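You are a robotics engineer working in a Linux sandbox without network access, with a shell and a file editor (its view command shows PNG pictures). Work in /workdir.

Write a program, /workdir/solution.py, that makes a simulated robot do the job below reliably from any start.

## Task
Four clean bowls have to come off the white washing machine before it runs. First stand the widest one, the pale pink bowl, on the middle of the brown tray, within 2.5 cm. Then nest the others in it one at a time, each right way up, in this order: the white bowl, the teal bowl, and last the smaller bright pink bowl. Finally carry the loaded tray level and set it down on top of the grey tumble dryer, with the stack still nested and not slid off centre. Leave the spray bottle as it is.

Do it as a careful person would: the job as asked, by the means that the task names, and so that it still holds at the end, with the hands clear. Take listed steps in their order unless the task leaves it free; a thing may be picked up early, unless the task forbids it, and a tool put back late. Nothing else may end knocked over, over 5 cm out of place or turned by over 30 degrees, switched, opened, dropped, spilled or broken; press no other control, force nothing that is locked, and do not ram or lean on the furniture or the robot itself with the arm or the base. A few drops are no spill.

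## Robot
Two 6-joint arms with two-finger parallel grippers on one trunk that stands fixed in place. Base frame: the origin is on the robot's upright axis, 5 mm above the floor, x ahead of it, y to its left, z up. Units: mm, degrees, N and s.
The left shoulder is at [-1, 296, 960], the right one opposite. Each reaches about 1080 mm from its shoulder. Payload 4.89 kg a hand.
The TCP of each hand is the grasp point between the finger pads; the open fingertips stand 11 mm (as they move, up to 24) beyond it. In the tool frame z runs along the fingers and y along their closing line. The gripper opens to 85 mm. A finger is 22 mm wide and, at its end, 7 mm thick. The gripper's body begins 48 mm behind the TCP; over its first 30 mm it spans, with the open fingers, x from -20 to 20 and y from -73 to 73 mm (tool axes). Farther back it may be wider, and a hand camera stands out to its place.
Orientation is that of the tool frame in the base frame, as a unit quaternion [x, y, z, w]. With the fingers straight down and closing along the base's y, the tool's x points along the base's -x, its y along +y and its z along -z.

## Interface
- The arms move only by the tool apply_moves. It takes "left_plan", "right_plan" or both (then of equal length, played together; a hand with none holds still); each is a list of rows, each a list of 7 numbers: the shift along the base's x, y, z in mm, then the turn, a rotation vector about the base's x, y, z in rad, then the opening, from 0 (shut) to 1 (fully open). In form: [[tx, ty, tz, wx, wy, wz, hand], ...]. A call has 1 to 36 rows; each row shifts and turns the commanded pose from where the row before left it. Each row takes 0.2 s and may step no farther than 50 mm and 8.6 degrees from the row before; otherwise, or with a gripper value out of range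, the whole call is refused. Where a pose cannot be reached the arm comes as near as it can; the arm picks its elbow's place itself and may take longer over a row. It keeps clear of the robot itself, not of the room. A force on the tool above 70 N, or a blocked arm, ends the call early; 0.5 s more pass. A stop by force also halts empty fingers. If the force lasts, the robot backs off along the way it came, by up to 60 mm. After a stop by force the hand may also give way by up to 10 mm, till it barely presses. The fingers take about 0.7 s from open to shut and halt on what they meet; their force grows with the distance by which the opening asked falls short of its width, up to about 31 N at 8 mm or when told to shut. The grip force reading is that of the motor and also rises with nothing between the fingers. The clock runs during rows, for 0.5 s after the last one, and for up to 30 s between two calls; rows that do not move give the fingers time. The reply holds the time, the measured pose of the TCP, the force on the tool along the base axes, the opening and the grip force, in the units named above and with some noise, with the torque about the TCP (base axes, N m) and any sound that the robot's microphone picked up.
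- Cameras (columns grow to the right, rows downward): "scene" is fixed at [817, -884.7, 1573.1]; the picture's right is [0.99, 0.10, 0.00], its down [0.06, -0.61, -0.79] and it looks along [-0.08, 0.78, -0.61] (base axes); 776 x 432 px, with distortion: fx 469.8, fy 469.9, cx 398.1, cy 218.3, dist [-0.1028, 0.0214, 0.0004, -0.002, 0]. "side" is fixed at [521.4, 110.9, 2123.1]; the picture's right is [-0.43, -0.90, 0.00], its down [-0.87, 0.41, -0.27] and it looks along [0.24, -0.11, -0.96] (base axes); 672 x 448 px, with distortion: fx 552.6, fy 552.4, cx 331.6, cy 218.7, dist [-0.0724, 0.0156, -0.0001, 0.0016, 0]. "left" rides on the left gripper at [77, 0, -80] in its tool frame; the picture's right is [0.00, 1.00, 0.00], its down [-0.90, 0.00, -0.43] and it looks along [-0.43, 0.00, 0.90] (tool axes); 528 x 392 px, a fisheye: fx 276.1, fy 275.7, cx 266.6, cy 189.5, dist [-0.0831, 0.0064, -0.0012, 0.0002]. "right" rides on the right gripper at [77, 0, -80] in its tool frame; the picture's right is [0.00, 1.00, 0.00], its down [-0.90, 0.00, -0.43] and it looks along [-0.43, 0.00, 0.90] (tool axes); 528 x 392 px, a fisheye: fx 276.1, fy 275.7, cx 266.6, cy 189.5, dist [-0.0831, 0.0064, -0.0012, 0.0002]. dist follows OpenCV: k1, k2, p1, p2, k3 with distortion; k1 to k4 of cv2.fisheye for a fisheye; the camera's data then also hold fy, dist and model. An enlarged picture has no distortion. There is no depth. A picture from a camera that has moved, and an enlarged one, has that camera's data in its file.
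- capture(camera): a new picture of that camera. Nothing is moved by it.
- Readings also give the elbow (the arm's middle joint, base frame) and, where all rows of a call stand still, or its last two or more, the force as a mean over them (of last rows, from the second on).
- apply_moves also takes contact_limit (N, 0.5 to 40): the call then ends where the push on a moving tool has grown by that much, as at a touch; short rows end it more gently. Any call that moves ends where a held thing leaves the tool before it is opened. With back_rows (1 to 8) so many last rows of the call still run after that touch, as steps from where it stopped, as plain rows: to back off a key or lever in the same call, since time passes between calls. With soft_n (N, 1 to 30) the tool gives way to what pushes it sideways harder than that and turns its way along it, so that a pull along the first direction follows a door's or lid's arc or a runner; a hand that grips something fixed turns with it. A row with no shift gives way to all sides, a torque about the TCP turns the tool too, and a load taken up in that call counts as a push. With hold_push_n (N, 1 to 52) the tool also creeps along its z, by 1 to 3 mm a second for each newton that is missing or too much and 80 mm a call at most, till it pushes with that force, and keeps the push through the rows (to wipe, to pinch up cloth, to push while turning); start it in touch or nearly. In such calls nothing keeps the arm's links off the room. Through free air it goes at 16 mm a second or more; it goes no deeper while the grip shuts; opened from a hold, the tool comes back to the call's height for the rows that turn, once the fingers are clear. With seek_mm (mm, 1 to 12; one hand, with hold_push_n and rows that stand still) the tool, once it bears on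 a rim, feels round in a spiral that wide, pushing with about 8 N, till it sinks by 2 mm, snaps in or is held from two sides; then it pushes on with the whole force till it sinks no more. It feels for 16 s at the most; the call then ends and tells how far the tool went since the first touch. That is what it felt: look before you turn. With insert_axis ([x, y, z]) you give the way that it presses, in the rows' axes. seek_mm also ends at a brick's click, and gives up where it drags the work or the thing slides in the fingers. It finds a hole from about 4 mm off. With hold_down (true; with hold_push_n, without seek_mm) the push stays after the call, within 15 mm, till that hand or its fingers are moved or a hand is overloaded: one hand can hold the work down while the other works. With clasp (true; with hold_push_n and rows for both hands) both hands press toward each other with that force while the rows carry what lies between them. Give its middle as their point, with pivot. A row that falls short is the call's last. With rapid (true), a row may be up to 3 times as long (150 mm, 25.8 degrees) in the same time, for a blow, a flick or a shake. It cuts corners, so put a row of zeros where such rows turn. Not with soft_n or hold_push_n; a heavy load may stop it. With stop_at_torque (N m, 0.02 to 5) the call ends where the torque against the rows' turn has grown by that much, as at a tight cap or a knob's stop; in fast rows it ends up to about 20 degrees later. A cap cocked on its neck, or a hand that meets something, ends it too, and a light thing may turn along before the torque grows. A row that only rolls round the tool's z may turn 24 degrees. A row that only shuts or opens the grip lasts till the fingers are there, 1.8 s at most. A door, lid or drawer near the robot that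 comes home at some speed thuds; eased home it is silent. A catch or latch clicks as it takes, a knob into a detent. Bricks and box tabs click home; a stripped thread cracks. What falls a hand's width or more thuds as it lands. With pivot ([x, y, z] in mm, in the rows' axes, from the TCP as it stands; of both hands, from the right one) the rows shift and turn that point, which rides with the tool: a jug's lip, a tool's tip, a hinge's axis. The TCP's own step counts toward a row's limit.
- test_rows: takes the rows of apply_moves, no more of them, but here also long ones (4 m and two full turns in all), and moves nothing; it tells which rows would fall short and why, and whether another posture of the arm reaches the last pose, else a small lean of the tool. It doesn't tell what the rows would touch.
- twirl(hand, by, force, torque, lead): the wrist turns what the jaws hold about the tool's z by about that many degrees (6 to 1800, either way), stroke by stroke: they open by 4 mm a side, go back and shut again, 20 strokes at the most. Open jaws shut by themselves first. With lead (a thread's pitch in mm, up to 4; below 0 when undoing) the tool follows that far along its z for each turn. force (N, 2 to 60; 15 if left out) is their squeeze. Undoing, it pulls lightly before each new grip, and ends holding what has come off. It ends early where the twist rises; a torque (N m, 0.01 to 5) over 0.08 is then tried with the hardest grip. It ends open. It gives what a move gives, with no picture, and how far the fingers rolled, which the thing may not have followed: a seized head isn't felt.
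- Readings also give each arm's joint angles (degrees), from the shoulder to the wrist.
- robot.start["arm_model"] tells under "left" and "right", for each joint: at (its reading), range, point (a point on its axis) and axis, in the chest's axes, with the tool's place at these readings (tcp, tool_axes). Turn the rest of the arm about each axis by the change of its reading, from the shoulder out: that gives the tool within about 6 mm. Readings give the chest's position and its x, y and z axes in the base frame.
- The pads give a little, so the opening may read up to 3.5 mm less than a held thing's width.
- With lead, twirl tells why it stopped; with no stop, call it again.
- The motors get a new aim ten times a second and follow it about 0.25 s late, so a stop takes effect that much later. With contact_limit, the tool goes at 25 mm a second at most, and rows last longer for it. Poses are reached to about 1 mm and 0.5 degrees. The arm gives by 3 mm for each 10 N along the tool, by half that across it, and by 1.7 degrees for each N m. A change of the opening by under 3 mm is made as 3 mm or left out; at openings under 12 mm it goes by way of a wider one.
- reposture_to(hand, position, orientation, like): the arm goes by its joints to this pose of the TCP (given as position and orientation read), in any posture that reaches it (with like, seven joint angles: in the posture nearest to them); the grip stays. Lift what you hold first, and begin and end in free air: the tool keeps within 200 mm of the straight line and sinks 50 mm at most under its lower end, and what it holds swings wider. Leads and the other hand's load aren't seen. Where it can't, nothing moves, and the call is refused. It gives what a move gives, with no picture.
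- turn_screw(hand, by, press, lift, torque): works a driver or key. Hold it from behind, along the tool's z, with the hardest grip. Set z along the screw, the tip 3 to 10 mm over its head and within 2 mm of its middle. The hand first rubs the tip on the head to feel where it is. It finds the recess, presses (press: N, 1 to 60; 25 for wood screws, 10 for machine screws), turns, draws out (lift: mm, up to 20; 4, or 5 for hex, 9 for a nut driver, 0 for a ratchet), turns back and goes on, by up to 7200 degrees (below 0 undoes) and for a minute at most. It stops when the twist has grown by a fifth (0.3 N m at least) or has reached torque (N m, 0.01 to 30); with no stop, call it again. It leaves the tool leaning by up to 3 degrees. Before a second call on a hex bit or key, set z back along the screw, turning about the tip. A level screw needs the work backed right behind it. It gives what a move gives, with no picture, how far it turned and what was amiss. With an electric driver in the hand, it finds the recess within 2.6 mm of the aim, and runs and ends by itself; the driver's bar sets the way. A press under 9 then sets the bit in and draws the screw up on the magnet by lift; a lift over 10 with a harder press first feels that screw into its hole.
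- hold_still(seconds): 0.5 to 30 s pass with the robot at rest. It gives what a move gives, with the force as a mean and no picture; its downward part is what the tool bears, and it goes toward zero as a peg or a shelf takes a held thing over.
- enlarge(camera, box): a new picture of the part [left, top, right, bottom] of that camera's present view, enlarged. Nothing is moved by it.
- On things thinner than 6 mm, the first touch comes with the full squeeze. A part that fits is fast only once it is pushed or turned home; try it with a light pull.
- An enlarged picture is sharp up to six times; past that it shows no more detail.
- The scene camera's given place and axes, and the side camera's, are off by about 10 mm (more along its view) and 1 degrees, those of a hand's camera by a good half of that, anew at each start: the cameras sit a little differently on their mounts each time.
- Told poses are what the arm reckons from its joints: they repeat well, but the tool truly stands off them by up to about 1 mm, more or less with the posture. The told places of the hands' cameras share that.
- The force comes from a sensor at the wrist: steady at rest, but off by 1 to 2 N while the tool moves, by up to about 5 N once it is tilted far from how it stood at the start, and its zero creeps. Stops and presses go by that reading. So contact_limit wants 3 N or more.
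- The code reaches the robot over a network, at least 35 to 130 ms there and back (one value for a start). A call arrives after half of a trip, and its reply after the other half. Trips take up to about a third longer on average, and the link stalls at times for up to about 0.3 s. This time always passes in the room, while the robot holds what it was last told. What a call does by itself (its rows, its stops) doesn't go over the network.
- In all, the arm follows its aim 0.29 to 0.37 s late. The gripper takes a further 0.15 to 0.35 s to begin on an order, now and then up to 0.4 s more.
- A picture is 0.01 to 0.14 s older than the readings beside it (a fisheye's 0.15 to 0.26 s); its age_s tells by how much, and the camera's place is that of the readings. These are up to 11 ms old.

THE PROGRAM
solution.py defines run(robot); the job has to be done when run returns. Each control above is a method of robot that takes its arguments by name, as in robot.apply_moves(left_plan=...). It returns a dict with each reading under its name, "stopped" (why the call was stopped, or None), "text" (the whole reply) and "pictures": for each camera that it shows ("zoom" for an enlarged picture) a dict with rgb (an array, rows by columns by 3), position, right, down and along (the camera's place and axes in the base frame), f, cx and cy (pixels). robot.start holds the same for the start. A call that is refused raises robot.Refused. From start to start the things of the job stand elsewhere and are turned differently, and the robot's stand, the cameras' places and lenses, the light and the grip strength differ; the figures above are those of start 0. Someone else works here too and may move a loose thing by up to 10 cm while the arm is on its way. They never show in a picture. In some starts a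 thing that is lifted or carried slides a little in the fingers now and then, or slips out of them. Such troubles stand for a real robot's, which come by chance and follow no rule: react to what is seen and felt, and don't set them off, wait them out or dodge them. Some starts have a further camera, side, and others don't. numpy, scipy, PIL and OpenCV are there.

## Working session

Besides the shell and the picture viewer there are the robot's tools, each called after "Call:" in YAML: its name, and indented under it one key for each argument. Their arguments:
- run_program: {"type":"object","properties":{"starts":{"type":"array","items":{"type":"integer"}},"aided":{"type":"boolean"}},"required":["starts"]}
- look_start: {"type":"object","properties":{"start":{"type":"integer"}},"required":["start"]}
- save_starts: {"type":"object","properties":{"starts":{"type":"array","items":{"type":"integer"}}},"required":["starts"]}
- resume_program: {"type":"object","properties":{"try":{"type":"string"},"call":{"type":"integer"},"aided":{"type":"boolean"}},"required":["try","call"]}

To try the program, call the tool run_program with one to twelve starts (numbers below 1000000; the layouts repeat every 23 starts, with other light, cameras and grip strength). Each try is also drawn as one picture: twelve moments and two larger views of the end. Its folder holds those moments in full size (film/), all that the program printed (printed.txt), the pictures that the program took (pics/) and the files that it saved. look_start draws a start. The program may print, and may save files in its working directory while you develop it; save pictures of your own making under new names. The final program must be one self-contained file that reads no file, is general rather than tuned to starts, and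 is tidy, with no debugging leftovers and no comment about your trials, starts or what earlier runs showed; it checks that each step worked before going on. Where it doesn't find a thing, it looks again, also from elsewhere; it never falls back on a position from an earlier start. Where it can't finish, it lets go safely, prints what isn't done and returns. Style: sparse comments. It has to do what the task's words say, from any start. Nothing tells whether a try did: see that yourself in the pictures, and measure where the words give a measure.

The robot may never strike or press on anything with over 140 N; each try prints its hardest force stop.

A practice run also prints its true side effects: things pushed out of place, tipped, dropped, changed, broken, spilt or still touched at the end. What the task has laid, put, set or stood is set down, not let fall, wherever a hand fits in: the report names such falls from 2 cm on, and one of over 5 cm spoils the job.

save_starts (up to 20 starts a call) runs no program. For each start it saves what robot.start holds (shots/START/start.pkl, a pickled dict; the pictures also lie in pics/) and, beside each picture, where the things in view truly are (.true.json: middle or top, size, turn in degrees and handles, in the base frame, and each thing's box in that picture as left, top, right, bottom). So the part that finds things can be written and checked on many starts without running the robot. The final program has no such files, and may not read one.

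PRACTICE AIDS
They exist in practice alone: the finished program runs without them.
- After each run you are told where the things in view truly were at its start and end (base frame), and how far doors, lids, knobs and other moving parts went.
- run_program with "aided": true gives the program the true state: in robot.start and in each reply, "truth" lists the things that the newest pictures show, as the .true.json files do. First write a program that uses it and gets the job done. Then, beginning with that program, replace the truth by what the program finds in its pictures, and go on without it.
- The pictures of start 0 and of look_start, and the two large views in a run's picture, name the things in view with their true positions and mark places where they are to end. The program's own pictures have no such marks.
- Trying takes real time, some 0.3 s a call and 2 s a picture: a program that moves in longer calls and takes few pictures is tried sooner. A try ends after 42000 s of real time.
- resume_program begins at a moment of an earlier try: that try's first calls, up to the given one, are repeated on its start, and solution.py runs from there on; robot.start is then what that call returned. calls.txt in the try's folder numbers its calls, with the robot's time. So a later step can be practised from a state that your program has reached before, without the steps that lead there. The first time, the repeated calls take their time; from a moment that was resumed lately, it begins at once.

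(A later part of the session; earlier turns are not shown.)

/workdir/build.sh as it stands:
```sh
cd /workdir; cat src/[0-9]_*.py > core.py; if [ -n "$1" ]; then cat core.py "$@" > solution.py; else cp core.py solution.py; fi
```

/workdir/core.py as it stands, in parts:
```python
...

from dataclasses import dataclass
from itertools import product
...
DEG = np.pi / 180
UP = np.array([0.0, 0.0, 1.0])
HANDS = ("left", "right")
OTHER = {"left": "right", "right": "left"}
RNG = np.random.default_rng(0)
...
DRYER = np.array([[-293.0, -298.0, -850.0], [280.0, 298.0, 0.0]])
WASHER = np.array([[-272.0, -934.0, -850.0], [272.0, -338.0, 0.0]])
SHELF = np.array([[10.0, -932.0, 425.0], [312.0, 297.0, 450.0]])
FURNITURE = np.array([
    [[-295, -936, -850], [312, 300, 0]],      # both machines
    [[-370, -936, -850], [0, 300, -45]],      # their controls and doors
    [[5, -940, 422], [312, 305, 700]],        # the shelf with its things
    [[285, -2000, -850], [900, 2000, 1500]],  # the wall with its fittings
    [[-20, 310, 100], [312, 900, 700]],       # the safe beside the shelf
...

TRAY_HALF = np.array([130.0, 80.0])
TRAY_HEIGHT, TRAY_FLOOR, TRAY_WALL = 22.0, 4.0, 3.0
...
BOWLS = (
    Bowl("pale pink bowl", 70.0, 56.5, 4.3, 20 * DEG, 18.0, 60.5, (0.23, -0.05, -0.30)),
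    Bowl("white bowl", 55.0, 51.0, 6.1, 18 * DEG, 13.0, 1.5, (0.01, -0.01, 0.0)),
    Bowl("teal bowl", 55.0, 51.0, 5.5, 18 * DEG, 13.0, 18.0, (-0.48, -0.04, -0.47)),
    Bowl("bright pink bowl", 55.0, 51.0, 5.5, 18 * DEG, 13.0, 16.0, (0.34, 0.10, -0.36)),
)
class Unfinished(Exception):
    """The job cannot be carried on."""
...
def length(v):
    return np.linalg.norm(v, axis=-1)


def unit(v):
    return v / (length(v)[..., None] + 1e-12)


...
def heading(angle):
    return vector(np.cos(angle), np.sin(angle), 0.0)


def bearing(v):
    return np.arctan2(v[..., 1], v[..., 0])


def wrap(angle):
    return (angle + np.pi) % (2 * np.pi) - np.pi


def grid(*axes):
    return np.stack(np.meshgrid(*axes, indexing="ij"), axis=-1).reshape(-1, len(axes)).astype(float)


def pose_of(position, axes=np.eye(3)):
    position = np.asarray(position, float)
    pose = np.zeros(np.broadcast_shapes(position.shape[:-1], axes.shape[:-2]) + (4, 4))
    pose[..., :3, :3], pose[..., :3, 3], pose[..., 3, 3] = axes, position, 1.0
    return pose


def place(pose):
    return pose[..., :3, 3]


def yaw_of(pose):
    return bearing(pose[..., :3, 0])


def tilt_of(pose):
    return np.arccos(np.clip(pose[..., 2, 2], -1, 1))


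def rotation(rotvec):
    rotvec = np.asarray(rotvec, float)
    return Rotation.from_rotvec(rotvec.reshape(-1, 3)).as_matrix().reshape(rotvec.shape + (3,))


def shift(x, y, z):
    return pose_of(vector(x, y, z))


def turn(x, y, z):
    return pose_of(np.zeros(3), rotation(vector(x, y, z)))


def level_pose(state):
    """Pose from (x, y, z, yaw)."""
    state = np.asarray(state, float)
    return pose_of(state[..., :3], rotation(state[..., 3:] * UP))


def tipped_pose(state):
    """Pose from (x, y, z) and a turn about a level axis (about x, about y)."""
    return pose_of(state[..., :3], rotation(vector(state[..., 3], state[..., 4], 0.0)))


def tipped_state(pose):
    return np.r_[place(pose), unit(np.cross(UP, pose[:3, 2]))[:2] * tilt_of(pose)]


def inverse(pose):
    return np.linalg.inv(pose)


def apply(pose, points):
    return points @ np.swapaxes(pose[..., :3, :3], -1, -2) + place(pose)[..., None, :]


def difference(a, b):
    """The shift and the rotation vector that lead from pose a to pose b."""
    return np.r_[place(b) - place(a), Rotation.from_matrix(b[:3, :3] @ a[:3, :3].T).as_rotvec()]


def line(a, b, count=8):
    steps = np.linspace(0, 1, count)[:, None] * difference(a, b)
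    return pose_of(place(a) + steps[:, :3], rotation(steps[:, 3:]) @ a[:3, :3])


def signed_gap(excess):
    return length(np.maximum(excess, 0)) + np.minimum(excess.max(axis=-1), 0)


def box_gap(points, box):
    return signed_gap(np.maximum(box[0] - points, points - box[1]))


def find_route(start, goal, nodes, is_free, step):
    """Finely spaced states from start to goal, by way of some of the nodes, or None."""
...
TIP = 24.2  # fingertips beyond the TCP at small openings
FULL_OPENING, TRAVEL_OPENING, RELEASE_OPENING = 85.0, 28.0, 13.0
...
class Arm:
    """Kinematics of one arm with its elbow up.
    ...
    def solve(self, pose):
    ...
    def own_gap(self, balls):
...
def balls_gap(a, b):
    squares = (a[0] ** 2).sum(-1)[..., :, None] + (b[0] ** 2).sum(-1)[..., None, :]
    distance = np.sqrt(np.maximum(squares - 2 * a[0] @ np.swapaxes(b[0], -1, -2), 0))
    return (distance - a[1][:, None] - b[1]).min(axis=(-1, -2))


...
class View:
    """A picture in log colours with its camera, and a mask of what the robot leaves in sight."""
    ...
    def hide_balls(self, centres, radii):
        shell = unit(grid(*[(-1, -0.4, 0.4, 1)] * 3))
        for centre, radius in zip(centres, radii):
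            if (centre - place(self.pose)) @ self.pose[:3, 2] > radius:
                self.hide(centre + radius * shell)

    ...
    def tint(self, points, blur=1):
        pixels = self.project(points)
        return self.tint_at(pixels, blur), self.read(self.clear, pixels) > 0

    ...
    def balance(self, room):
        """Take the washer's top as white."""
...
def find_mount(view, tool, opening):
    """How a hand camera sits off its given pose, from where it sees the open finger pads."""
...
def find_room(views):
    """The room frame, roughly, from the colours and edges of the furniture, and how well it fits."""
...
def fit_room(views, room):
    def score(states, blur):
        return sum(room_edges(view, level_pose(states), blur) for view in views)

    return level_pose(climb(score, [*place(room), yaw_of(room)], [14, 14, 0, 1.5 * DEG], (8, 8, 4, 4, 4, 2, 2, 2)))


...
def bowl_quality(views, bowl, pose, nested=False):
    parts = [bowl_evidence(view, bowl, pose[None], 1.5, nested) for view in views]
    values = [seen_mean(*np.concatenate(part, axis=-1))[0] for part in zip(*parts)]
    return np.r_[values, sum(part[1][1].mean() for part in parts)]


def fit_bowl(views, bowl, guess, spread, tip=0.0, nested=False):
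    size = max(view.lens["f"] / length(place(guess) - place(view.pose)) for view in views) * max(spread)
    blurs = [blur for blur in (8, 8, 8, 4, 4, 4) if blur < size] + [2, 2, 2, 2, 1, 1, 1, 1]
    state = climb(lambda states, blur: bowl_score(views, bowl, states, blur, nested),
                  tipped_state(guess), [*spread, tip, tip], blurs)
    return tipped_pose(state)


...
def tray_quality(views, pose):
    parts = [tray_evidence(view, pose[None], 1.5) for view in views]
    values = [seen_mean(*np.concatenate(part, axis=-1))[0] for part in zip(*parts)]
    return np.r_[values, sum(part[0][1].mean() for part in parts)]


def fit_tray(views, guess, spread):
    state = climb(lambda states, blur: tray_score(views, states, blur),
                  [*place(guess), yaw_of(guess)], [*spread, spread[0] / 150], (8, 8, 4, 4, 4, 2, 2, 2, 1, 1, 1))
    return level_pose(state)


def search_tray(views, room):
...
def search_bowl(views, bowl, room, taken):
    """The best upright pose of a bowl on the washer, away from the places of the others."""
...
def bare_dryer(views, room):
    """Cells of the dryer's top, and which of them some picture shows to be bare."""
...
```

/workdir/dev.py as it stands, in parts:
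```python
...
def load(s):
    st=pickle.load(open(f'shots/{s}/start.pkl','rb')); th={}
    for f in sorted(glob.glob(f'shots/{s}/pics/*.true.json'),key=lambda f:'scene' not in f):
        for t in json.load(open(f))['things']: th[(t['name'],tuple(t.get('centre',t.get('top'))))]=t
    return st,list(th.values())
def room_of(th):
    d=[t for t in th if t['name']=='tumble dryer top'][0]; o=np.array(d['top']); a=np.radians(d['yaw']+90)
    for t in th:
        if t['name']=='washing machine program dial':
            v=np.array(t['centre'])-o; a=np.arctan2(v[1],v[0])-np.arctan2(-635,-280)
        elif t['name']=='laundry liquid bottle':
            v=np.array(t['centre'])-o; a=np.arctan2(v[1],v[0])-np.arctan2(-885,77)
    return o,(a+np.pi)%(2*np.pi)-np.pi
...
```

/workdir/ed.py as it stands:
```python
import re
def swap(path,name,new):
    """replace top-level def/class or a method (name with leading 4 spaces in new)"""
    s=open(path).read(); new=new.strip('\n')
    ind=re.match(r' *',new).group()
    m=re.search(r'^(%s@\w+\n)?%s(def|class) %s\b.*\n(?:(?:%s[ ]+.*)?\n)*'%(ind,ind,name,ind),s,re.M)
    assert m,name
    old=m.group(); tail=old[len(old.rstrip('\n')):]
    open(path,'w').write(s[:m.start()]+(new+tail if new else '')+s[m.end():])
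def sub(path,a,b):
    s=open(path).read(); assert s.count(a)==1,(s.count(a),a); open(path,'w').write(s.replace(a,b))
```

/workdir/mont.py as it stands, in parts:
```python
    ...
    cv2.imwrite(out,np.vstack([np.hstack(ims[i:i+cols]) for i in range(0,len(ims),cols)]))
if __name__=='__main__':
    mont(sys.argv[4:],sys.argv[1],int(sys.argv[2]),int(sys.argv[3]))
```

View /workdir/tmp/a.png

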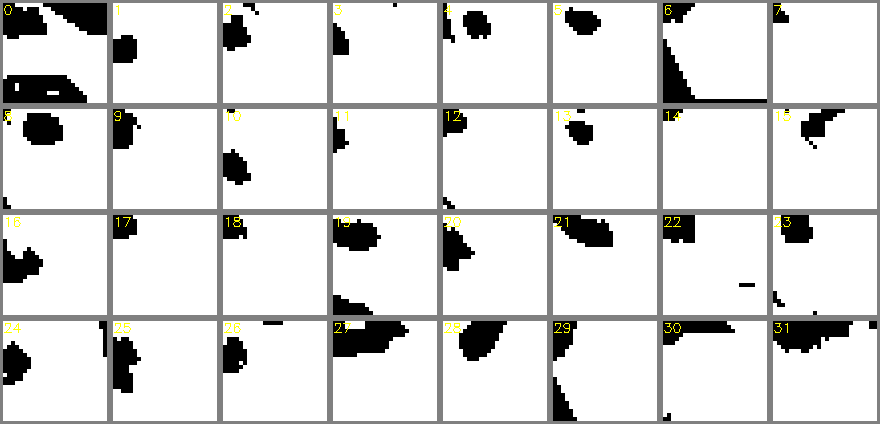

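```bash
cd /workdir; cat > src/4_rig.py <<'E'
# ---------------------------------------------------------------- robot and surroundings

FAST, CARRY, SLOW, CREEP = 36.0, 24.0, 8.0, 2.0  # mm a row
TOUCH = 3.5  # N


class World:
    """Where the furniture and the things of the job were last seen."""

    def __init__(self, room):
        self.room = room
        self.tray = None
        self.bowls = {}
        self.clutter = np.zeros((0, 2))

    def note_clutter(self, views):
        cells, bare = bare_dryer(views, self.room)
        covered = cells[~bare, :2]
        self.clutter = covered[(cdist(covered, covered) < 30).sum(axis=1) >= 4]

    def gap(self, balls, ignore=(), tops=True):
        """Clearance of the balls; without tops, the fingers may come down on tops and tray."""
        centres, radii = balls
        local = apply(inverse(self.room), centres)
        gap = box_gap(local, FURNITURE[0])
        if self.tray is not None:
            box = np.array([[*-TRAY_HALF, 0], [*TRAY_HALF, TRAY_HEIGHT]])
            gap = np.minimum(gap, box_gap(apply(inverse(self.tray), centres), box))
        if not tops:
            gap = np.where(radii <= 12, np.inf, gap)
        for box in FURNITURE[1:]:
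            gap = np.minimum(gap, box_gap(local, box) - 12)
        for bowl, pose in self.bowls.items():
            if bowl not in ignore:
                own = apply(inverse(pose), centres)
                half = bowl.height / 2
                excess = np.stack([length(own[..., :2]) - bowl.radius, abs(own[..., 2] + half) - half], axis=-1)
                gap = np.minimum(gap, signed_gap(excess))
        if len(self.clutter):
            aside = cdist(local.reshape(-1, 3)[:, :2], self.clutter).min(axis=1).reshape(gap.shape)
            gap = np.minimum(gap, np.maximum(aside - 50, local[..., 2] - BOTTLE_HEIGHT))
        return (gap - radii).min(axis=-1)


class Rig:
    """Moves the hands and takes pictures."""

    def __init__(self, robot):
        self.robot = robot
        self.readings = dict(robot.start)
        self.arms = {hand: Arm(hand, robot.start) for hand in HANDS}
        self.aim = {hand: self.measured(hand) for hand in HANDS}
        self.opening = dict.fromkeys(HANDS, FULL_OPENING)
        self.mounts = {}

    def measured(self, hand):
        axes = Rotation.from_quat(self.readings[f"{hand}_orientation"]).as_matrix()
        return pose_of(self.readings[f"{hand}_position"], axes)

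    def width(self, hand):
        return self.readings[f"{hand}_width"]

    def holds(self, hand):
        return self.opening[hand] == 0 and self.width(hand) > 1.2

    def posture(self, hand):
        return self.arms[hand].solve(self.aim[hand])

    def balls(self, hand):
        return self.arms[hand].balls(self.posture(hand), self.width(hand))

    def send(self, steps, **options):
        """Play the steps of each hand; returns why they were stopped, or None."""
        count, stopped = len(next(iter(steps.values()))), None
        for part in np.array_split(np.arange(count), -(-count // 36)):
            plans = {f"{hand}_plan": [[*row, self.opening[hand] / FULL_OPENING] for row in rows[part].tolist()]
                     for hand, rows in steps.items()}
            self.readings.update(self.robot.apply_moves(**plans, **options))
            stopped = self.readings["stopped"]
            if stopped:
                break
        return stopped

    def follow(self, paths, pace, touch=False):
        """Lead the hands together along equally long lists of poses, easing in and out."""
        paths = {hand: np.concatenate([self.aim[hand][None], path]) for hand, path in paths.items()}
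        moves = np.array([[difference(a, b) for a, b in zip(path, path[1:])] for path in paths.values()])
        effort = np.maximum(length(moves[..., :3]), 270 * length(moves[..., 3:])).max(axis=0)
        progress = np.r_[0, np.cumsum(effort + 1e-6)]
        count = int(progress[-1] / pace) + 3
        shares = np.r_[0, np.minimum(np.minimum(np.arange(count) + 1, count - np.arange(count)), 3)]
        marks = np.interp(np.cumsum(shares) / shares.sum() * progress[-1], progress, np.arange(len(progress)))
        index = np.minimum(marks.astype(int), len(effort) - 1)
        steps = {}
        for (hand, path), move in zip(paths.items(), moves):
            rest = move[index] * (marks - index)[:, None]
            poses = pose_of(place(path[index]) + rest[:, :3], rotation(rest[:, 3:]) @ path[index, :3, :3])
            steps[hand] = np.array([difference(a, b) for a, b in zip(poses, poses[1:])] + [np.zeros(6)])
        stopped = self.send(steps, **({"contact_limit": TOUCH} if touch else {}))
        for hand, path in paths.items():
            miss = difference(self.measured(hand), path[-1])
            if length(miss[:3]) > 8 or length(miss[3:]) > 4 * DEG:
                stopped = stopped or f"the {hand} hand fell short"
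        for hand, path in paths.items():
            self.aim[hand] = self.measured(hand) if stopped else path[-1]
        return stopped

    def move(self, goals, pace, touch=False):
        return self.follow({hand: goal[None] for hand, goal in goals.items()}, pace, touch)

    def raise_by(self, hands, height, pace, touch=False):
        return self.move({hand: shift(0, 0, height) @ self.aim[hand] for hand in hands}, pace, touch)

    def grip(self, hands, opening):
        self.opening.update(dict.fromkeys(hands, float(opening)))
        self.send({hand: np.zeros((5, 6)) for hand in hands})

    def view(self, camera, picture=None):
        view = View(picture or self.robot.capture(camera=camera)["pictures"][camera])
        view.pose = view.pose @ self.mounts.get(camera, np.eye(4))
        for hand in HANDS:
            centres, radii = self.balls(hand)
            in_sight = slice(-12, None) if hand == camera else slice(None)
            view.hide_balls(centres[in_sight], radii[in_sight] + 1)
        return view


E
cat > src/5_plan.py <<'E'
# ---------------------------------------------------------------- planning

STANDOFF = 45.0
BOWL_LIFT, TRAY_LIFT = 34.0, 20.0


def pinch(lean, sway, side):
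    """Tool axes that pinch a wall facing +x: leaning out over it and swayed along it."""
    return turn(0, lean, 0) @ turn(sway, 0, 0) @ turn(0, 0, side * np.pi / 2) @ turn(np.pi, 0, 0)


def rim_grasp(bowl, around, extra, sway, side):
    """Tool poses in the bowl's frame; extra is lean beyond that of the wall."""
    wall = turn(0, 0, around) @ shift(bowl.radius - 2.8, 0, 0) @ turn(0, bowl.flare, 0) @ shift(0, 0, -bowl.depth / 2)
    return wall @ pinch(extra, sway, side) @ shift(0, 0, bowl.depth / 2 - TIP - 6 * abs(np.sin(sway)))


def tray_grasp(site, lean, sway, side):
    """Tool poses in the tray's frame that pinch its wall at (x, y, facing), fingertips just clear."""
    axes = pinch(lean, sway, side)
    corners = apply(axes, grid((-11, 11), np.outer((-1, 1), (TRAY_OPENING / 2, TRAY_OPENING / 2 + 7)).ravel(), [0]))
    height = 1.2 + (np.where(corners[..., 0] < 0, TRAY_FLOOR, 0) - corners[..., 2]).max(axis=-1)
    inward = (TRAY_HEIGHT - height) / 2 * np.tan(lean)
    return level_pose([*site[:2], 0, site[2]]) @ shift(-inward, 0, height) @ axes @ shift(0, 0, -TIP)


def withdrawn(tool, distance):
    """The tool drawn up off a wall between its fingers."""
    closing = tool[..., :3, 1]
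    return pose_of(distance * unit(UP - closing * closing[..., 2:])) @ tool


def edge_margin(trays, room, box):
    """How far the tray stays inside the edges of a top."""
    corners = apply(inverse(room) @ trays, grid((-1, 1), (-1, 1), [0]) * [*TRAY_HALF, 0])[..., :2]
    return np.minimum(corners - box[0, :2], box[1, :2] - corners).min(axis=(-1, -2))


TRAY_OPENING = 22.0
END, SIDE = TRAY_HALF - TRAY_WALL / 2
# Places on the tray's wall as (x, y, facing, cost); the second hand takes the opposite one.
TRAY_SITES = [(END, y, 0, abs(y) / 60) for y in (0, -25, 25, -50, 50)]
TRAY_SITES += [(x, SIDE, np.pi / 2, 2.0) for x in (-100, 100)]
TRAY_STYLES = grid(np.array([0, 8, 16, 26, 38]) * DEG, np.array([0, -15, 15, -30, 30, -45, 45, -57, 57]) * DEG, (-1, 1))
TRAY_STYLE_COSTS = TRAY_STYLES[:, 0] / (14 * DEG) + (TRAY_STYLES[:, 1] / (35 * DEG)) ** 2


class Planner:
    """Chooses grasps, viewpoints and routes that the arms can reach without touching anything."""

    def __init__(self, rig, world):
        self.rig, self.world = rig, world

    def gap(self, hand, postures, opening=TRAVEL_OPENING, alone=True, **options):
        arm = self.rig.arms[hand]
        gap = np.full(postures.shape[:-1], -np.inf)
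        usable = arm.slack(postures) > -2 * DEG
        if usable.any():
            balls = arm.balls(postures[usable], opening)
            gaps = [self.world.gap(balls, **options), arm.own_gap(balls)]
            if not alone:
                gaps.append(balls_gap(balls, self.rig.balls(OTHER[hand])) - 15)
            gap[usable] = np.min(gaps, axis=0)
        return gap

    def strain(self, hand, poses, least=2.0, ample=15.0, **options):
        """Cost of tool poses: zero when at ease, infinite when out of reach or too near anything."""
        postures = self.rig.arms[hand].solve(poses)
        slack, gap = Arm.slack(postures), self.gap(hand, postures, **options)
        cost = np.clip(1 - slack / (16 * DEG), 0, 1) ** 2 + np.clip((ample - gap) / (ample - least), 0, 1) ** 2
        return np.where((slack > 0) & (gap > least), 1.5 * cost, np.inf)

    def effort(self, hand, poses):
        return length(self.rig.arms[hand].solve(poses) - self.rig.posture(hand))

    def route(self, hand, goal):
        """Legs of tool poses that bring the empty hand to the goal, or None."""
        arm, opening = self.rig.arms[hand], max(self.rig.width(hand), TRAVEL_OPENING)
        ends = np.array([self.rig.aim[hand], goal])
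        postures = arm.solve(ends)
        end_gaps = self.gap(hand, postures, opening, alone=False)

        def is_free(states):
            wanted = np.minimum(25, (end_gaps - 3 + 60 * cdist(states, postures)).min(axis=1))
            return self.gap(hand, states, opening, alone=False) > wanted

        nearby = arm.solve(pose_of(RNG.normal((0, 0, 50), (70, 70, 50), (300, 3))) @ ends[RNG.integers(2, size=300)])
        between = postures[0] + RNG.random((300, 1)) * (postures[1] - postures[0]) + RNG.normal(0, 0.35, (300, 6))
        legs = find_route(*postures, RNG.permutation(np.vstack([nearby, between])), is_free,
                          np.array([1, 1, 1.3, 2, 2, 5]) * DEG)
        return legs and [arm.tool(leg) for leg in legs]

    def viewpoints(self, hand, target, avoid=None, distance=340.0, vary=0.0):
        """Tool poses, best first, that show the target and stay clear of the other hand's poses."""
        around, steep, far = grid(np.arange(0, 360, 15) * DEG, np.array([15, 30, 42, 54, 66]) * DEG,
                                  distance * np.array([0.85, 1, 1.25, 1.6, 2.1])).T
        eye = target + far[:, None] * (np.sin(steep)[:, None] * heading(around) + np.cos(steep)[:, None] * UP)
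        poses = pose_of(eye) @ turn(0, 0, around) @ pinch(steep - 15 * DEG, 0, 0) @ shift(-77, 0, 80)
        cost = self.strain(hand, poses, 35, 70) + 2.5 * abs(np.log(far / distance)) + abs(steep - 35 * DEG)
        cost += 0.3 * self.effort(hand, poses) + vary * RNG.random(len(poses))
        arm, other = self.rig.arms[hand], self.rig.arms[OTHER[hand]]
        taken = self.rig.aim[OTHER[hand]][None]
        others = other.balls(other.solve(taken if avoid is None else np.concatenate([taken, avoid])))
        for i in np.flatnonzero(np.isfinite(cost)):
            sight = np.linspace(eye[i], target, 12)[:-3]
            cost[i] += 1.5 * (balls_gap((sight, np.zeros(len(sight))), others)[-1] < 25)
            shelved = box_gap(apply(inverse(self.world.room), sight), SHELF).min() < 30
            if shelved or balls_gap(arm.balls(arm.solve(poses[i])), others).min() < 60:
                cost[i] = np.inf
        return poses[ranked(cost)]

    def bowl_grasps(self, bowl, targets):
        """(hand, tool pose), best first, from which the bowl can be taken to one of the targets."""
        extras, sways = np.arange(0, 41, 8) * DEG, np.array([0, -18, 18]) * DEG
        arounds, options = np.arange(0, 360, 15) * DEG, []
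        for hand, sway, side in product(HANDS, sways, (-1, 1)):
            setting = targets[:, :, None] @ rim_grasp(bowl, arounds, 0, sway, side)
            set_cost = self.strain(hand, setting, ignore=BOWLS[:BOWLS.index(bowl) + 1], tops=False).max(axis=1).min(axis=0)
            around, extra = grid(arounds, extras).T
            poses = self.world.bowls[bowl] @ rim_grasp(bowl, around, extra, sway, side)
            cost = self.strain(hand, poses, ignore=self.nest_of(bowl), tops=False)
            cost += self.strain(hand, poses @ shift(0, 0, -STANDOFF)) + 0.15 * self.effort(hand, poses)
            cost += extra / (12 * DEG) + abs(sway) / (14 * DEG)
            cost += (set_cost + 0.3 * abs(wrap(around[:, None] - arounds))).min(axis=1)
            options += [(cost[i], hand, poses[i]) for i in ranked(cost)[:3]]
        return [option[1:] for option in sorted(options, key=lambda option: option[0])]

    def nest_of(self, bowl):
        """The bowl and those that it stands in."""
        here = place(self.world.bowls[bowl])
        return [other for other, pose in self.world.bowls.items() if length((place(pose) - here)[:2]) < 35]

    def bowl_way(self, hand, bowl, grasp, seat, hover):
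        """Legs of tool poses that bring a held bowl low to the side of its seat, and on over it."""
        now = self.rig.aim[hand] @ inverse(grasp)
        start = np.r_[place(now), yaw_of(now)]
        stack = [other for other, pose in self.world.bowls.items() if length((place(pose) - seat)[:2]) < 35]
        away = (start[:3] - seat) * [1, 1, 0]
        radius = min(length(away), bowl.radius + BOWLS[0].radius + 22)

        def is_free(states):
            free = self.gap(hand, self.rig.arms[hand].solve(level_pose(states) @ grasp), bowl.wall) > 5
            for other, pose in self.world.bowls.items():
                offset = states[:, :3] - place(pose)
                above = offset[:, 2] - bowl.height - other.radius * np.sin(tilt_of(pose))
                wanted = min(bowl.radius + other.radius + 14, length((start[:3] - place(pose))[:2]) - 1)
                free &= (above > 6) | (length(offset[:, :2]) > wanted)
            return free

        spin, swing = grid(np.arange(-270, 271, 15) * DEG, np.array([0, -30, 30, -60, 60, -100, 100]) * DEG).T
        over = np.c_[np.tile([*seat[:2], hover], (len(spin), 1)), start[3] + spin]
        high = over + np.pad(radius * heading(bearing(away) + swing), ((0, 0), (0, 1)))
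        low, seated = high - [0, 0, max(hover - start[2], 0), 0], over - [0, 0, hover - seat[2], 0]
        stops = level_pose(np.stack([low, high, over, seated], axis=1)) @ grasp
        cost = self.strain(hand, stops, opening=RELEASE_OPENING, ignore=stack, tops=False).max(axis=1)
        rolled = self.rig.arms[hand].solve(stops)[..., 5] - self.rig.posture(hand)[5]
        cost[abs(rolled + spin[:, None]).max(axis=1) > np.pi] = np.inf
        cost[~is_free(low)] = np.inf
        for i in ranked(cost + 0.3 * abs(spin) + 0.4 * abs(swing))[:12]:
            onward = [np.linspace(low[i], high[i], 6), np.linspace(high[i], over[i], 12)]
            if is_free(np.vstack(onward)).all():
                nodes = start + RNG.random((500, 1)) * (low[i] - start) + RNG.normal(0, (110, 110, 0, 0.3), (500, 4))
                nodes[::4, 2] += 45
                legs = find_route(start, low[i], nodes, is_free, np.array([8, 8, 2, 3 * DEG]))
                if legs:
                    return [[level_pose(leg) @ grasp for leg in part] for part in (legs, onward)]
        return None

    def tray_holds(self, tray):
        """For each hand and place on the wall: the grasps in the tray's frame that it can take, with costs."""
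        holds = {}
        for hand, (index, site), flip in product(HANDS, enumerate(TRAY_SITES), (0, 1)):
            grasps = turn(0, 0, flip * np.pi) @ tray_grasp(site, *TRAY_STYLES.T)
            cost = TRAY_STYLE_COSTS + site[3] + self.hold_strain(hand, tray, grasps)
            holds[hand, index, flip] = grasps[np.isfinite(cost)], cost[np.isfinite(cost)]
        return holds

    def with_tray_at(self, tray):
        world = copy(self.world)
        world.tray = tray
        world.bowls = {bowl: tray @ inverse(self.world.tray) @ pose for bowl, pose in world.bowls.items()}
        return Planner(self.rig, world)

    def hold_strain(self, hand, tray, grasps):
        poses = np.stack([tray @ grasps, withdrawn(tray @ grasps, 30)])
        return self.with_tray_at(tray).strain(hand, poses, 0, 10, opening=TRAY_OPENING, tops=False).max(axis=0)

    def can_lead(self, grasps, trays):
        """Whether the hands can follow the tray all the way, clear of the room and of each other."""
        postures = {hand: self.rig.arms[hand].solve(trays @ grasp) for hand, grasp in grasps.items()}
        for hand, states in postures.items():
            if abs(np.diff(states, axis=0)).max() > 1 or self.gap(hand, states, 4, ignore=BOWLS, tops=False).min() < 0:
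                return False
        balls = [self.rig.arms[hand].balls(states) for hand, states in postures.items()]
        return len(balls) < 2 or balls_gap(*balls).min() > 20

    def tray_carry(self, tray, goals, costs, enough=0.5):
        """The best (grasps of both hands, goal) for carrying the tray from where it is, or None."""
        holds, best, least = self.tray_holds(tray), None, np.inf
        pairs = [[holds[hand, index, flip ^ k] for k, hand in enumerate(HANDS)]
                 for index, flip in product(range(len(TRAY_SITES)), (0, 1))]
        pairs = [pair for pair in pairs if all(len(cost) for _, cost in pair)]
        for i, pair in product(ranked(costs), pairs):
            if costs[i] + sum(cost.min() for _, cost in pair) > least - enough:
                continue
            if any(Arm.slack(self.rig.arms[hand].solve(goals[i] @ grasps)).max() < 0
                   for hand, (grasps, _) in zip(HANDS, pair)):
                continue
            left, right = (cost + self.hold_strain(hand, goals[i], grasps) for hand, (grasps, cost) in zip(HANDS, pair))
            total = (left[:, None] + right + costs[i]).ravel()
            for k in ranked(total)[:10]:
                grasps = dict(zip(HANDS, (pair[0][0][k // len(right)], pair[1][0][k % len(right)])))
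                if total[k] < least and self.can_lead(grasps, shift(0, 0, TRAY_LIFT) @ line(tray, goals[i], 14)):
                    best, least = (grasps, goals[i]), total[k]
        return best

    def tray_places(self, tray, aheads, lefts):
        """Tray poses on a grid over the tops, with the cost of getting there and of nearby clutter."""
        room = self.world.room
        yaws = np.r_[yaw_of(tray) - yaw_of(room), np.arange(0, 360, 15) * DEG]
        states = grid(aheads, lefts, [0], yaws[abs(wrap(yaws - yaws[0])) < 100 * DEG])
        poses = room @ level_pose(states)
        cost = abs(wrap(states[:, 3] - yaws[0])) + length(place(poses) - place(tray)) / 400
        if len(self.world.clutter):
            cost[cdist(states[:, :2], self.world.clutter).min(axis=1) < length(TRAY_HALF) + 25] = np.inf
        return poses, cost

    def carry_to_dryer(self, tray):
        goals, cost = self.tray_places(tray, (-205, -185, -155, -120, -80, -30), (-210, -185, -160, -135, -100, -60))
        margin = edge_margin(goals, self.world.room, DRYER)
        return self.tray_carry(tray, goals, np.where(margin > 6, cost + np.maximum(50 - margin, 0) / 15, np.inf))


E
cat > src/6_job.py <<'E'
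# ---------------------------------------------------------------- the job

class Job:
    def __init__(self, robot):
        self.rig = Rig(robot)
        self.world = self.plan = None
        self.views = []

    # Looking

    def look(self, *cameras):
        views = [self.rig.view(camera) for camera in cameras]
        for view in views:
            view.balance(self.world.room)
        return views

    def go(self, hand, goal):
        """Bring an empty hand to the goal; False if there is no way or it was stopped."""
        legs = self.plan.route(hand, goal)
        self.rig.opening[hand] = TRAVEL_OPENING
        return bool(legs) and not any(self.rig.follow({hand: leg}, FAST) for leg in legs)

    def watch(self, hand, target, **options):
        return any(self.go(hand, pose) for pose in self.plan.viewpoints(hand, target, **options)[:4])

    def spot(self, box, ahead=0.5, left=0.5):
        return apply(self.world.room, box[0] + np.array([[ahead, left, 1]]) * (box[1] - box[0]))[0]

    def survey(self):
        rig, pictures = self.rig, self.rig.robot.start["pictures"]
        for hand in HANDS:
            rig.mounts[hand] = find_mount(View(pictures[hand]), rig.aim[hand], rig.width(hand))[0]
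        first = [rig.view(camera, pictures[camera]) for camera in ("scene", *HANDS)]
        self.world = world = World(find_room(first)[0])
        self.plan = Planner(rig, world)
        world.note_clutter(first)
        self.watch("left", self.spot(DRYER, 0.45, 0.2), distance=480)
        self.watch("right", self.spot(WASHER, 0.45), distance=450)
        views = self.look(*HANDS)
        self.watch("left", self.spot(WASHER, 0.45, 0.6), distance=450)
        views += self.look("left")
        for _ in range(2):
            world.room = fit_room(views, world.room)
            world.tray = search_tray(views, world.room)
            world.room[2, 3] = place(world.tray)[2]
        world.note_clutter(first + views)
        for bowl in sorted(BOWLS, key=lambda bowl: -length(np.array(bowl.tint[:2]))):
            world.bowls[bowl] = search_bowl(views, bowl, world.room, world.bowls.values())
            note("survey", bowl, world.bowls[bowl], views)
        note("survey", "tray", world.tray, views)
        note("survey", "room", world.room, views)

    def relocate_bowl(self, bowl, views, spread=8.0):
        world = self.world
        pose = fit_bowl(views, bowl, world.bowls[bowl], (spread, spread, 3))
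        note("near", bowl, pose, views)
        quality = bowl_quality(views, bowl, pose)
        if quality[0] < 0.3 or quality[3] < 0.5:
            pose = search_bowl(views, bowl, world.room, [p for b, p in world.bowls.items() if b != bowl])
            note("search", bowl, pose, views)
        world.bowls[bowl] = pose

    # Bowls

    def seat(self, bowl):
        """Where the bowl's rim belongs, and the height at which it passes over the stack."""
        index = BOWLS.index(bowl)
        base = place(self.world.bowls[BOWLS[index - 1]] if index else self.world.tray)
        return base + bowl.rise * UP, base[2] + bowl.height + (12 if index else BOWL_LIFT)

    def pick(self, bowl):
        rig, world = self.rig, self.world
        seat, hover = self.seat(bowl)
        targets = pose_of(np.array([[seat, [*seat[:2], hover]]]))
        hand, tool = self.plan.bowl_grasps(bowl, targets)[0]
        grasp = inverse(world.bowls[bowl]) @ tool
        self.watch(OTHER[hand], seat, avoid=np.array([tool, tool @ shift(0, 0, -STANDOFF), targets[0, 1] @ grasp]))
        if not self.go(hand, tool @ shift(0, 0, -STANDOFF)):
            return None
        self.relocate_bowl(bowl, self.look(hand))
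        if length(place(world.bowls[bowl] @ grasp) - place(tool)) > 12:
            return None
        tool = world.bowls[bowl] @ grasp
        rig.move({hand: tool @ shift(0, 0, -bowl.depth - 8)}, SLOW)
        if rig.move({hand: tool}, 2 * CREEP, touch=True):
            rig.move({hand: tool @ shift(0, 0, -STANDOFF)}, SLOW)
            return None
        rig.grip([hand], 0)
        rig.raise_by([hand], 10, SLOW)
        out = unit(grasp[:3, 3] * [1, 1, 0])
        extra = np.arcsin(abs(grasp[2, 1])) - bowl.flare
        wall = pose_of((bowl.radius - 5) * out - bowl.depth / 2 * UP)
        held = inverse(grasp) @ wall @ turn(*(extra * np.cross(UP, out))) @ inverse(wall)
        return hand, held

    def see_held(self, hand, bowl, held, views):
        tool = self.rig.measured(hand)
        pose = fit_bowl(views, bowl, tool @ held, (4, 4, 4), 4 * DEG)
        note("held", bowl, pose, views, tool @ held)
        return inverse(tool) @ pose

    def put(self, hand, bowl, held):
        rig, world = self.rig, self.world
        held = self.see_held(hand, bowl, held, self.look(hand))
        del world.bowls[bowl]
        seat, hover = self.seat(bowl)
        now = tipped_pose(tipped_state(rig.aim[hand] @ held))
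        grasp = inverse(now) @ rig.aim[hand]
        rig.move({hand: shift(*place(now)[:2], place(world.room)[2] + bowl.height + BOWL_LIFT) @ grasp}, CARRY / 2)
        legs, onward = self.plan.bowl_way(hand, bowl, grasp, seat, hover)
        self.watch(OTHER[hand], seat, avoid=np.concatenate([leg[::-4][::-1] for leg in legs + onward]))
        for leg in legs + onward:
            if not rig.holds(hand) or rig.follow({hand: leg}, CARRY):
                world.bowls[bowl] = shift(*place(rig.aim[hand] @ held)[:2], place(world.room)[2] + bowl.height)
                return False
        views = self.look(hand, OTHER[hand])
        held = self.see_held(hand, bowl, held, views[:1])
        before = world.tray
        world.tray = fit_tray(views, world.tray, (6, 6, 1))
        note("hover", "tray", world.tray, views)
        if tray_quality(views, world.tray)[0] < 0.45:
            world.tray = search_tray(views, world.room)
            note("search", "tray", world.tray, views)
        seat, hover = self.seat(bowl)
        now = tipped_pose(tipped_state(rig.aim[hand] @ held))
        grasp = inverse(now) @ rig.aim[hand]
        rig.move({hand: shift(*seat[:2], hover) @ grasp}, SLOW)
        rig.move({hand: pose_of(seat + 10 * UP) @ grasp}, 2 * CREEP, touch=True) or rig.raise_by([hand], -16, CREEP / 2, touch=True)
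        print("touch at", place(rig.measured(hand) @ held) - seat)
        rig.grip([hand], RELEASE_OPENING)
        rig.move({hand: rig.aim[hand] @ shift(0, 0, -STANDOFF)}, SLOW)
        views = self.look(hand)
        world.bowls[bowl] = fit_bowl(views, bowl, pose_of(seat), (4, 4, 3), 3 * DEG, nested=bowl != BOWLS[0])
        note("placed", bowl, world.bowls[bowl], views, pose_of(seat))
        return True

    def stack(self, bowl):
        for _ in range(4):
            picked = self.pick(bowl)
            if picked and self.put(picked[0], bowl, picked[1]):
                return
        raise Unfinished(bowl.name)

    # Tray

    def carry(self):
        rig, world = self.rig, self.world
        for _ in range(4):
            views = self.look(*HANDS)
            world.tray = fit_tray(views, world.tray, (6, 6, 1))
            note("carry", "tray", world.tray, views)
            if edge_margin(world.tray, world.room, DRYER) > 0:
                return
            grasps, goal = self.plan.carry_to_dryer(world.tray)
            above = {hand: withdrawn(world.tray @ grasp, 40) for hand, grasp in grasps.items()}
            self.watch("left", place(world.tray), avoid=above["right"][None])
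            for hand in ("right", "left"):
                self.go(hand, above[hand])
            views = self.look(*HANDS)
            world.tray = fit_tray(views, world.tray, (6, 6, 1))
            note("above", "tray", world.tray, views)
            for hand in HANDS:
                rig.opening[hand] = TRAY_OPENING
            rig.move({hand: withdrawn(world.tray @ grasps[hand], 24) for hand in HANDS}, SLOW)
            for hand in HANDS:
                rig.move({hand: withdrawn(world.tray @ grasps[hand], -5)}, CREEP * 0.7, touch=True)
                print("tray touch", place(rig.measured(hand)) - place(world.tray @ grasps[hand]))
                rig.raise_by([hand], 1.5, CREEP)
            rig.grip(HANDS, 0)
            grasps = {hand: inverse(world.tray) @ rig.aim[hand] for hand in HANDS}
            trays = shift(0, 0, TRAY_LIFT) @ line(world.tray, goal, 30)
            rig.raise_by(HANDS, TRAY_LIFT, 2 * CREEP) or rig.follow({hand: trays @ grasps[hand] for hand in HANDS}, 16)
            rig.raise_by(HANDS, -TRAY_LIFT - 3, CREEP, touch=True)
            moved = rig.aim["right"] @ inverse(grasps["right"])
            self.plan.world = self.world = world = self.plan.with_tray_at(level_pose([*place(moved)[:2], place(world.room)[2], yaw_of(moved)])).world
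            rig.grip(HANDS, TRAY_OPENING - 4)
            rig.move({hand: withdrawn(rig.aim[hand], 50) for hand in HANDS}, SLOW)


def run(robot):
    job = Job(robot)
    job.survey()
    for bowl in BOWLS:
        job.stack(bowl)
    job.carry()
E
cat > exp/devwrap.py <<'E'


# ---- development wrapper
import pickle as _pk, json as _js
_DEV={'truth':None,'log':[],'ids':{},'n':0}
np.set_printoptions(precision=1,suppress=True,linewidth=170)
def _true(what):
    th=_DEV['truth']
    if th is None: return None
    if what in('room','tray'):
        t=th.get(what)
        return t and level_pose([*(t.get('top') or [*t['centre'][:2],t['foot_top_z'][0]]),(t['yaw']+(90 if what=='room' else 0))*DEG])
    t=th.get(BOWLS.index(what))
    return t and (np.array([*t['centre'][:2],(t['centre'][2]+np.mean(t['foot_top_z']))/2+what.height/2 if t['tilt']==0 else t['centre'][2]+what.height/2]),t['tilt'])
def _absorb(r):
    tr=r.get('truth')
    if not tr: return
    th=_DEV['truth']=dict(_DEV['truth'] or {})
    mix=[t for t in tr if t['name']=='mixing bowl']
    for t in tr:
        k={'manicure bowl':0,'rinse bowl':1,'stone tray':'tray','tumble dryer top':'room'}.get(t['name'])
        if k is not None: th[k]=t
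    if len(mix)==2: th[2],th[3]=mix
    elif len(mix)==1 and 2 in th: th[min((2,3),key=lambda k:np.linalg.norm(np.subtract(th[k]['centre'],mix[0]['centre'])))]=mix[0]
def note(tag,what,pose,views,guess=None):
    t=_true(what); name=getattr(what,'name',what); msg=''
    if pose is None: msg='NONE'
    elif isinstance(what,str):
        if t is not None: msg='err %s yaw %.1f'%(place(pose)-place(t),wrap(2*(yaw_of(pose)-yaw_of(t)))/2/DEG)
        if what=='tray': msg+=' q '+' '.join('%.2f'%v for v in tray_quality(views,pose))
    else:
        if t is not None: msg='err %s true tilt %d'%(place(pose)-what.height/2*(pose[:3,2]-UP)-t[0],t[1])
        msg+=' tilt %.1f q '%(tilt_of(pose)/DEG)+' '.join('%.2f'%v for v in bowl_quality(views,what,pose,tag=='placed'))
    print('[%d]'%_DEV['n'],tag,name,'' if pose is None else np.round(place(pose)),msg)
    if t is not None:
        for v in views:
            if not hasattr(v,'vid'):
                v.vid=len(_DEV['ids']); _DEV['ids'][v.vid]=dict(lens=v.lens,pose=v.pose,white=v.white,clear=np.packbits(v.clear))
        _DEV['log'].append(dict(tag=tag,what=name,pose=pose,true=t,guess=guess,views=[v.vid for v in views],truth=_DEV['truth']))
class _Spy:
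    def __init__(s,r): s._r=r; s.start=r.start; s.Refused=r.Refused; _absorb(r.start)
    def __getattr__(s,n):
        def f(**k):
            _DEV['n']+=1; r=getattr(s._r,n)(**k); _absorb(r)
            if r.get('stopped') and 'changed by as much' not in r['stopped']: print('[%d]'%_DEV['n'],'STOP',r['stopped'][:110])
            if n=='apply_moves':
                extra=[l for l in r['text'].split('\n') if not l.startswith(('t:','left','right','chest','stopped'))]
                if extra: print('[%d]'%_DEV['n'],'TEXT',' | '.join(extra)[:200])
            return r
        return f
_run=run
def run(robot):
    try: _run(_Spy(robot))
    finally:
        if _DEV['log']: _pk.dump(dict(log=_DEV['log'],views=_DEV['ids'],start={k:v for k,v in robot.start.items()}),open('log.pkl','wb'))
E
python3 - <<'E'
from ed import *
P='src/1_geometry.py'
sub(P,'from dataclasses','from copy import copy\nfrom dataclasses')
sub(P,'TRAY_HALF = np','BOTTLE_HEIGHT = 285.0\nTRAY_HALF = np')
sub(P,'def pose_of(','''def ranked(costs):
    """Indices of the finite costs, the least first."""
    order = np.argsort(costs)
    return order[np.isfinite(costs[order])]


def pose_of(''')
E
sh build.sh exp/devwrap.py
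cat > tmp/fake.py <<'E'
import sys,time; sys.path.insert(0,'.')
from dev import *
from core import *
np.set_printoptions(precision=0,suppress=True,linewidth=170)
class R: pass
def setup(s):
    st,th=load(s); o,a=room_of(th); r=R(); r.start=st; rig=Rig(r); w=World(level_pose([*o,a]))
    for b,t in zip(BOWLS,[t for t in th if 'bowl' in t['name']]): w.bowls[b]=shift(*t['centre'][:2],o[2]+b.height)
    t=[t for t in th if 'tray' in t['name']][0]; w.tray=level_pose([*t['centre'][:2],o[2],t['yaw']*DEG])
    return rig,w,Planner(rig,w)
def stackup(w):
    z=place(w.tray).copy()
    for b in BOWLS: z=z+b.rise*UP; w.bowls[b]=pose_of(z)
def desc(g): return 'at%s lean %.0f sway %.0f'%(apply(g,np.array([[0,0,TIP]]))[0,:2],np.arcsin(abs(g[2,1]))/DEG,np.arcsin(abs(g[2,0]))/DEG)
if __name__=='__main__':
  for s in range(23):
    rig,w,pl=setup(s); z=place(w.tray).copy(); t0=time.time(); out=[]
    for i,b in enumerate(BOWLS):
        hover=z[2]+b.height+(12 if i else 34); z=z+b.rise*UP
        g=pl.bowl_grasps(b,pose_of(np.array([[z,[*z[:2],hover]]])))
        out.append('%s%.0f/%.0f'%(g[0][0][0],np.arcsin(abs(g[0][1][2,1]))/DEG,np.arcsin(abs(g[0][1][2,0]))/DEG) if g else 'NONE')
        w.bowls[b]=pose_of(z)
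    t1=time.time(); p=pl.carry_to_dryer(w.tray)
    print(s,*out,'|',*( [desc(g) for g in p[0].values()]+['margin %.0f turn %.0f'%(edge_margin(p[1],w.room,DRYER),wrap(yaw_of(p[1])-yaw_of(w.tray))/DEG)] if p else ['NONE']),'%.1f %.1f'%(t1-t0,time.time()-t1))
E
python3 tmp/fake.py
```

```text
0 r20/0 r18/0 r18/0 r18/0 | at[-128.    0.] lean 0 sway 15 at[128.   0.] lean 0 sway 30 margin 58 turn 0 0.4 0.2
1 r20/0 r18/0 r18/0 r18/0 | at[-128.    0.] lean 0 sway 15 at[128.   0.] lean 0 sway 15 margin 53 turn 0 0.4 0.2
2 r20/0 r18/0 r18/0 r18/0 | at[128.   0.] lean 0 sway 15 at[-128.    0.] lean 0 sway 30 margin 52 turn -12 0.4 0.3
3 l28/0 r18/0 r18/0 r18/0 | at[-128.    0.] lean 0 sway 15 at[128.   0.] lean 0 sway 30 margin 52 turn -17 0.4 0.3
4 l20/0 r18/0 r18/0 r18/0 | at[128.   0.] lean 0 sway 15 at[-128.    0.] lean 0 sway 15 margin 50 turn 0 0.4 0.2
5 r20/0 r18/0 r18/0 r18/0 | at[-128.  -25.] lean 0 sway 30 at[128.  25.] lean 0 sway 0 margin 53 turn 0 0.4 0.2
6 l20/0 l18/0 l18/0 r18/0 | at[-128.    0.] lean 0 sway 30 at[125.   0.] lean 38 sway 0 margin 58 turn 11 0.6 1.1
7 l20/0 r18/0 r18/0 r18/0 | at[-128.    0.] lean 0 sway 15 at[128.   0.] lean 0 sway 30 margin 54 turn 0 0.4 0.2
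8 r20/0 r18/0 r18/0 r18/0 | at[128.   0.] lean 0 sway 15 at[-128.    0.] lean 0 sway 30 margin 60 turn 0 0.4 0.2
9 r20/0 r18/0 r18/0 r18/0 | at[128.   0.] lean 0 sway 15 at[-128.    0.] lean 0 sway 15 margin 62 turn 0 0.4 0.2
10 r20/0 r18/0 r18/0 r18/0 | at[-128.    0.] lean 0 sway 15 at[128.   0.] lean 0 sway 15 margin 57 turn 0 0.4 0.2
11 r20/0 r18/0 r18/0 r18/0 | at[-128.    0.] lean 0 sway 15 at[128.   0.] lean 0 sway 15 margin 58 turn 0 0.4 0.2
12 r28/0 r18/0 r18/0 r18/0 | at[-128.    0.] lean 0 sway 15 at[128.   0.] lean 0 sway 15 margin 57 turn 0 0.4 0.2
13 r28/0 r26/0 r18/0 r18/0 | at[-128.    0.] lean 0 sway 15 at[128.   0.] lean 0 sway 30 margin 58 turn -90 0.3 0.5
14 l20/0 r18/0 r18/0 r18/0 | at[128.   0.] lean 0 sway 15 at[-128.    0.] lean 0 sway 30 margin 54 turn 0 0.4 0.2
15 r20/0 r18/0 r18/0 r18/0 | at[-128.    0.] lean 8 sway 44 at[128.   0.] lean 0 sway 15 margin 58 turn 0 0.4 0.1
16 l28/0 r18/0 r18/0 r18/0 | at[128.   0.] lean 0 sway 15 at[-128.    0.] lean 0 sway 30 margin 58 turn 10 0.4 0.4
17 l20/0 r18/0 r18/0 r18/0 | at[128.   0.] lean 0 sway 15 at[-128.    0.] lean 0 sway 15 margin 56 turn 0 0.4 0.2
18 l20/0 r26/0 r18/0 r18/0 | at[128. -25.] lean 0 sway 0 at[-127.   25.] lean 26 sway 27 margin 28 turn -30 0.4 1.3
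19 l20/0 l18/0 l18/0 l18/0 | at[-100.   78.] lean 0 sway 0 at[100. -77.] lean 26 sway 49 margin 8 turn 23 0.4 0.7
20 l20/0 r18/0 r18/0 r18/0 | at[128.   0.] lean 0 sway 15 at[-128.    0.] lean 0 sway 15 margin 50 turn 0 0.4 0.2
21 l20/0 r18/0 r18/0 r18/0 | at[-128.   25.] lean 0 sway 0 at[128. -25.] lean 0 sway 30 margin 58 turn -71 0.4 0.6
22 l20/0 r18/0 r18/0 r18/0 | at[-128.    0.] lean 0 sway 15 at[128.   0.] lean 8 sway 30 margin 58 turn -5 0.4 0.7
```

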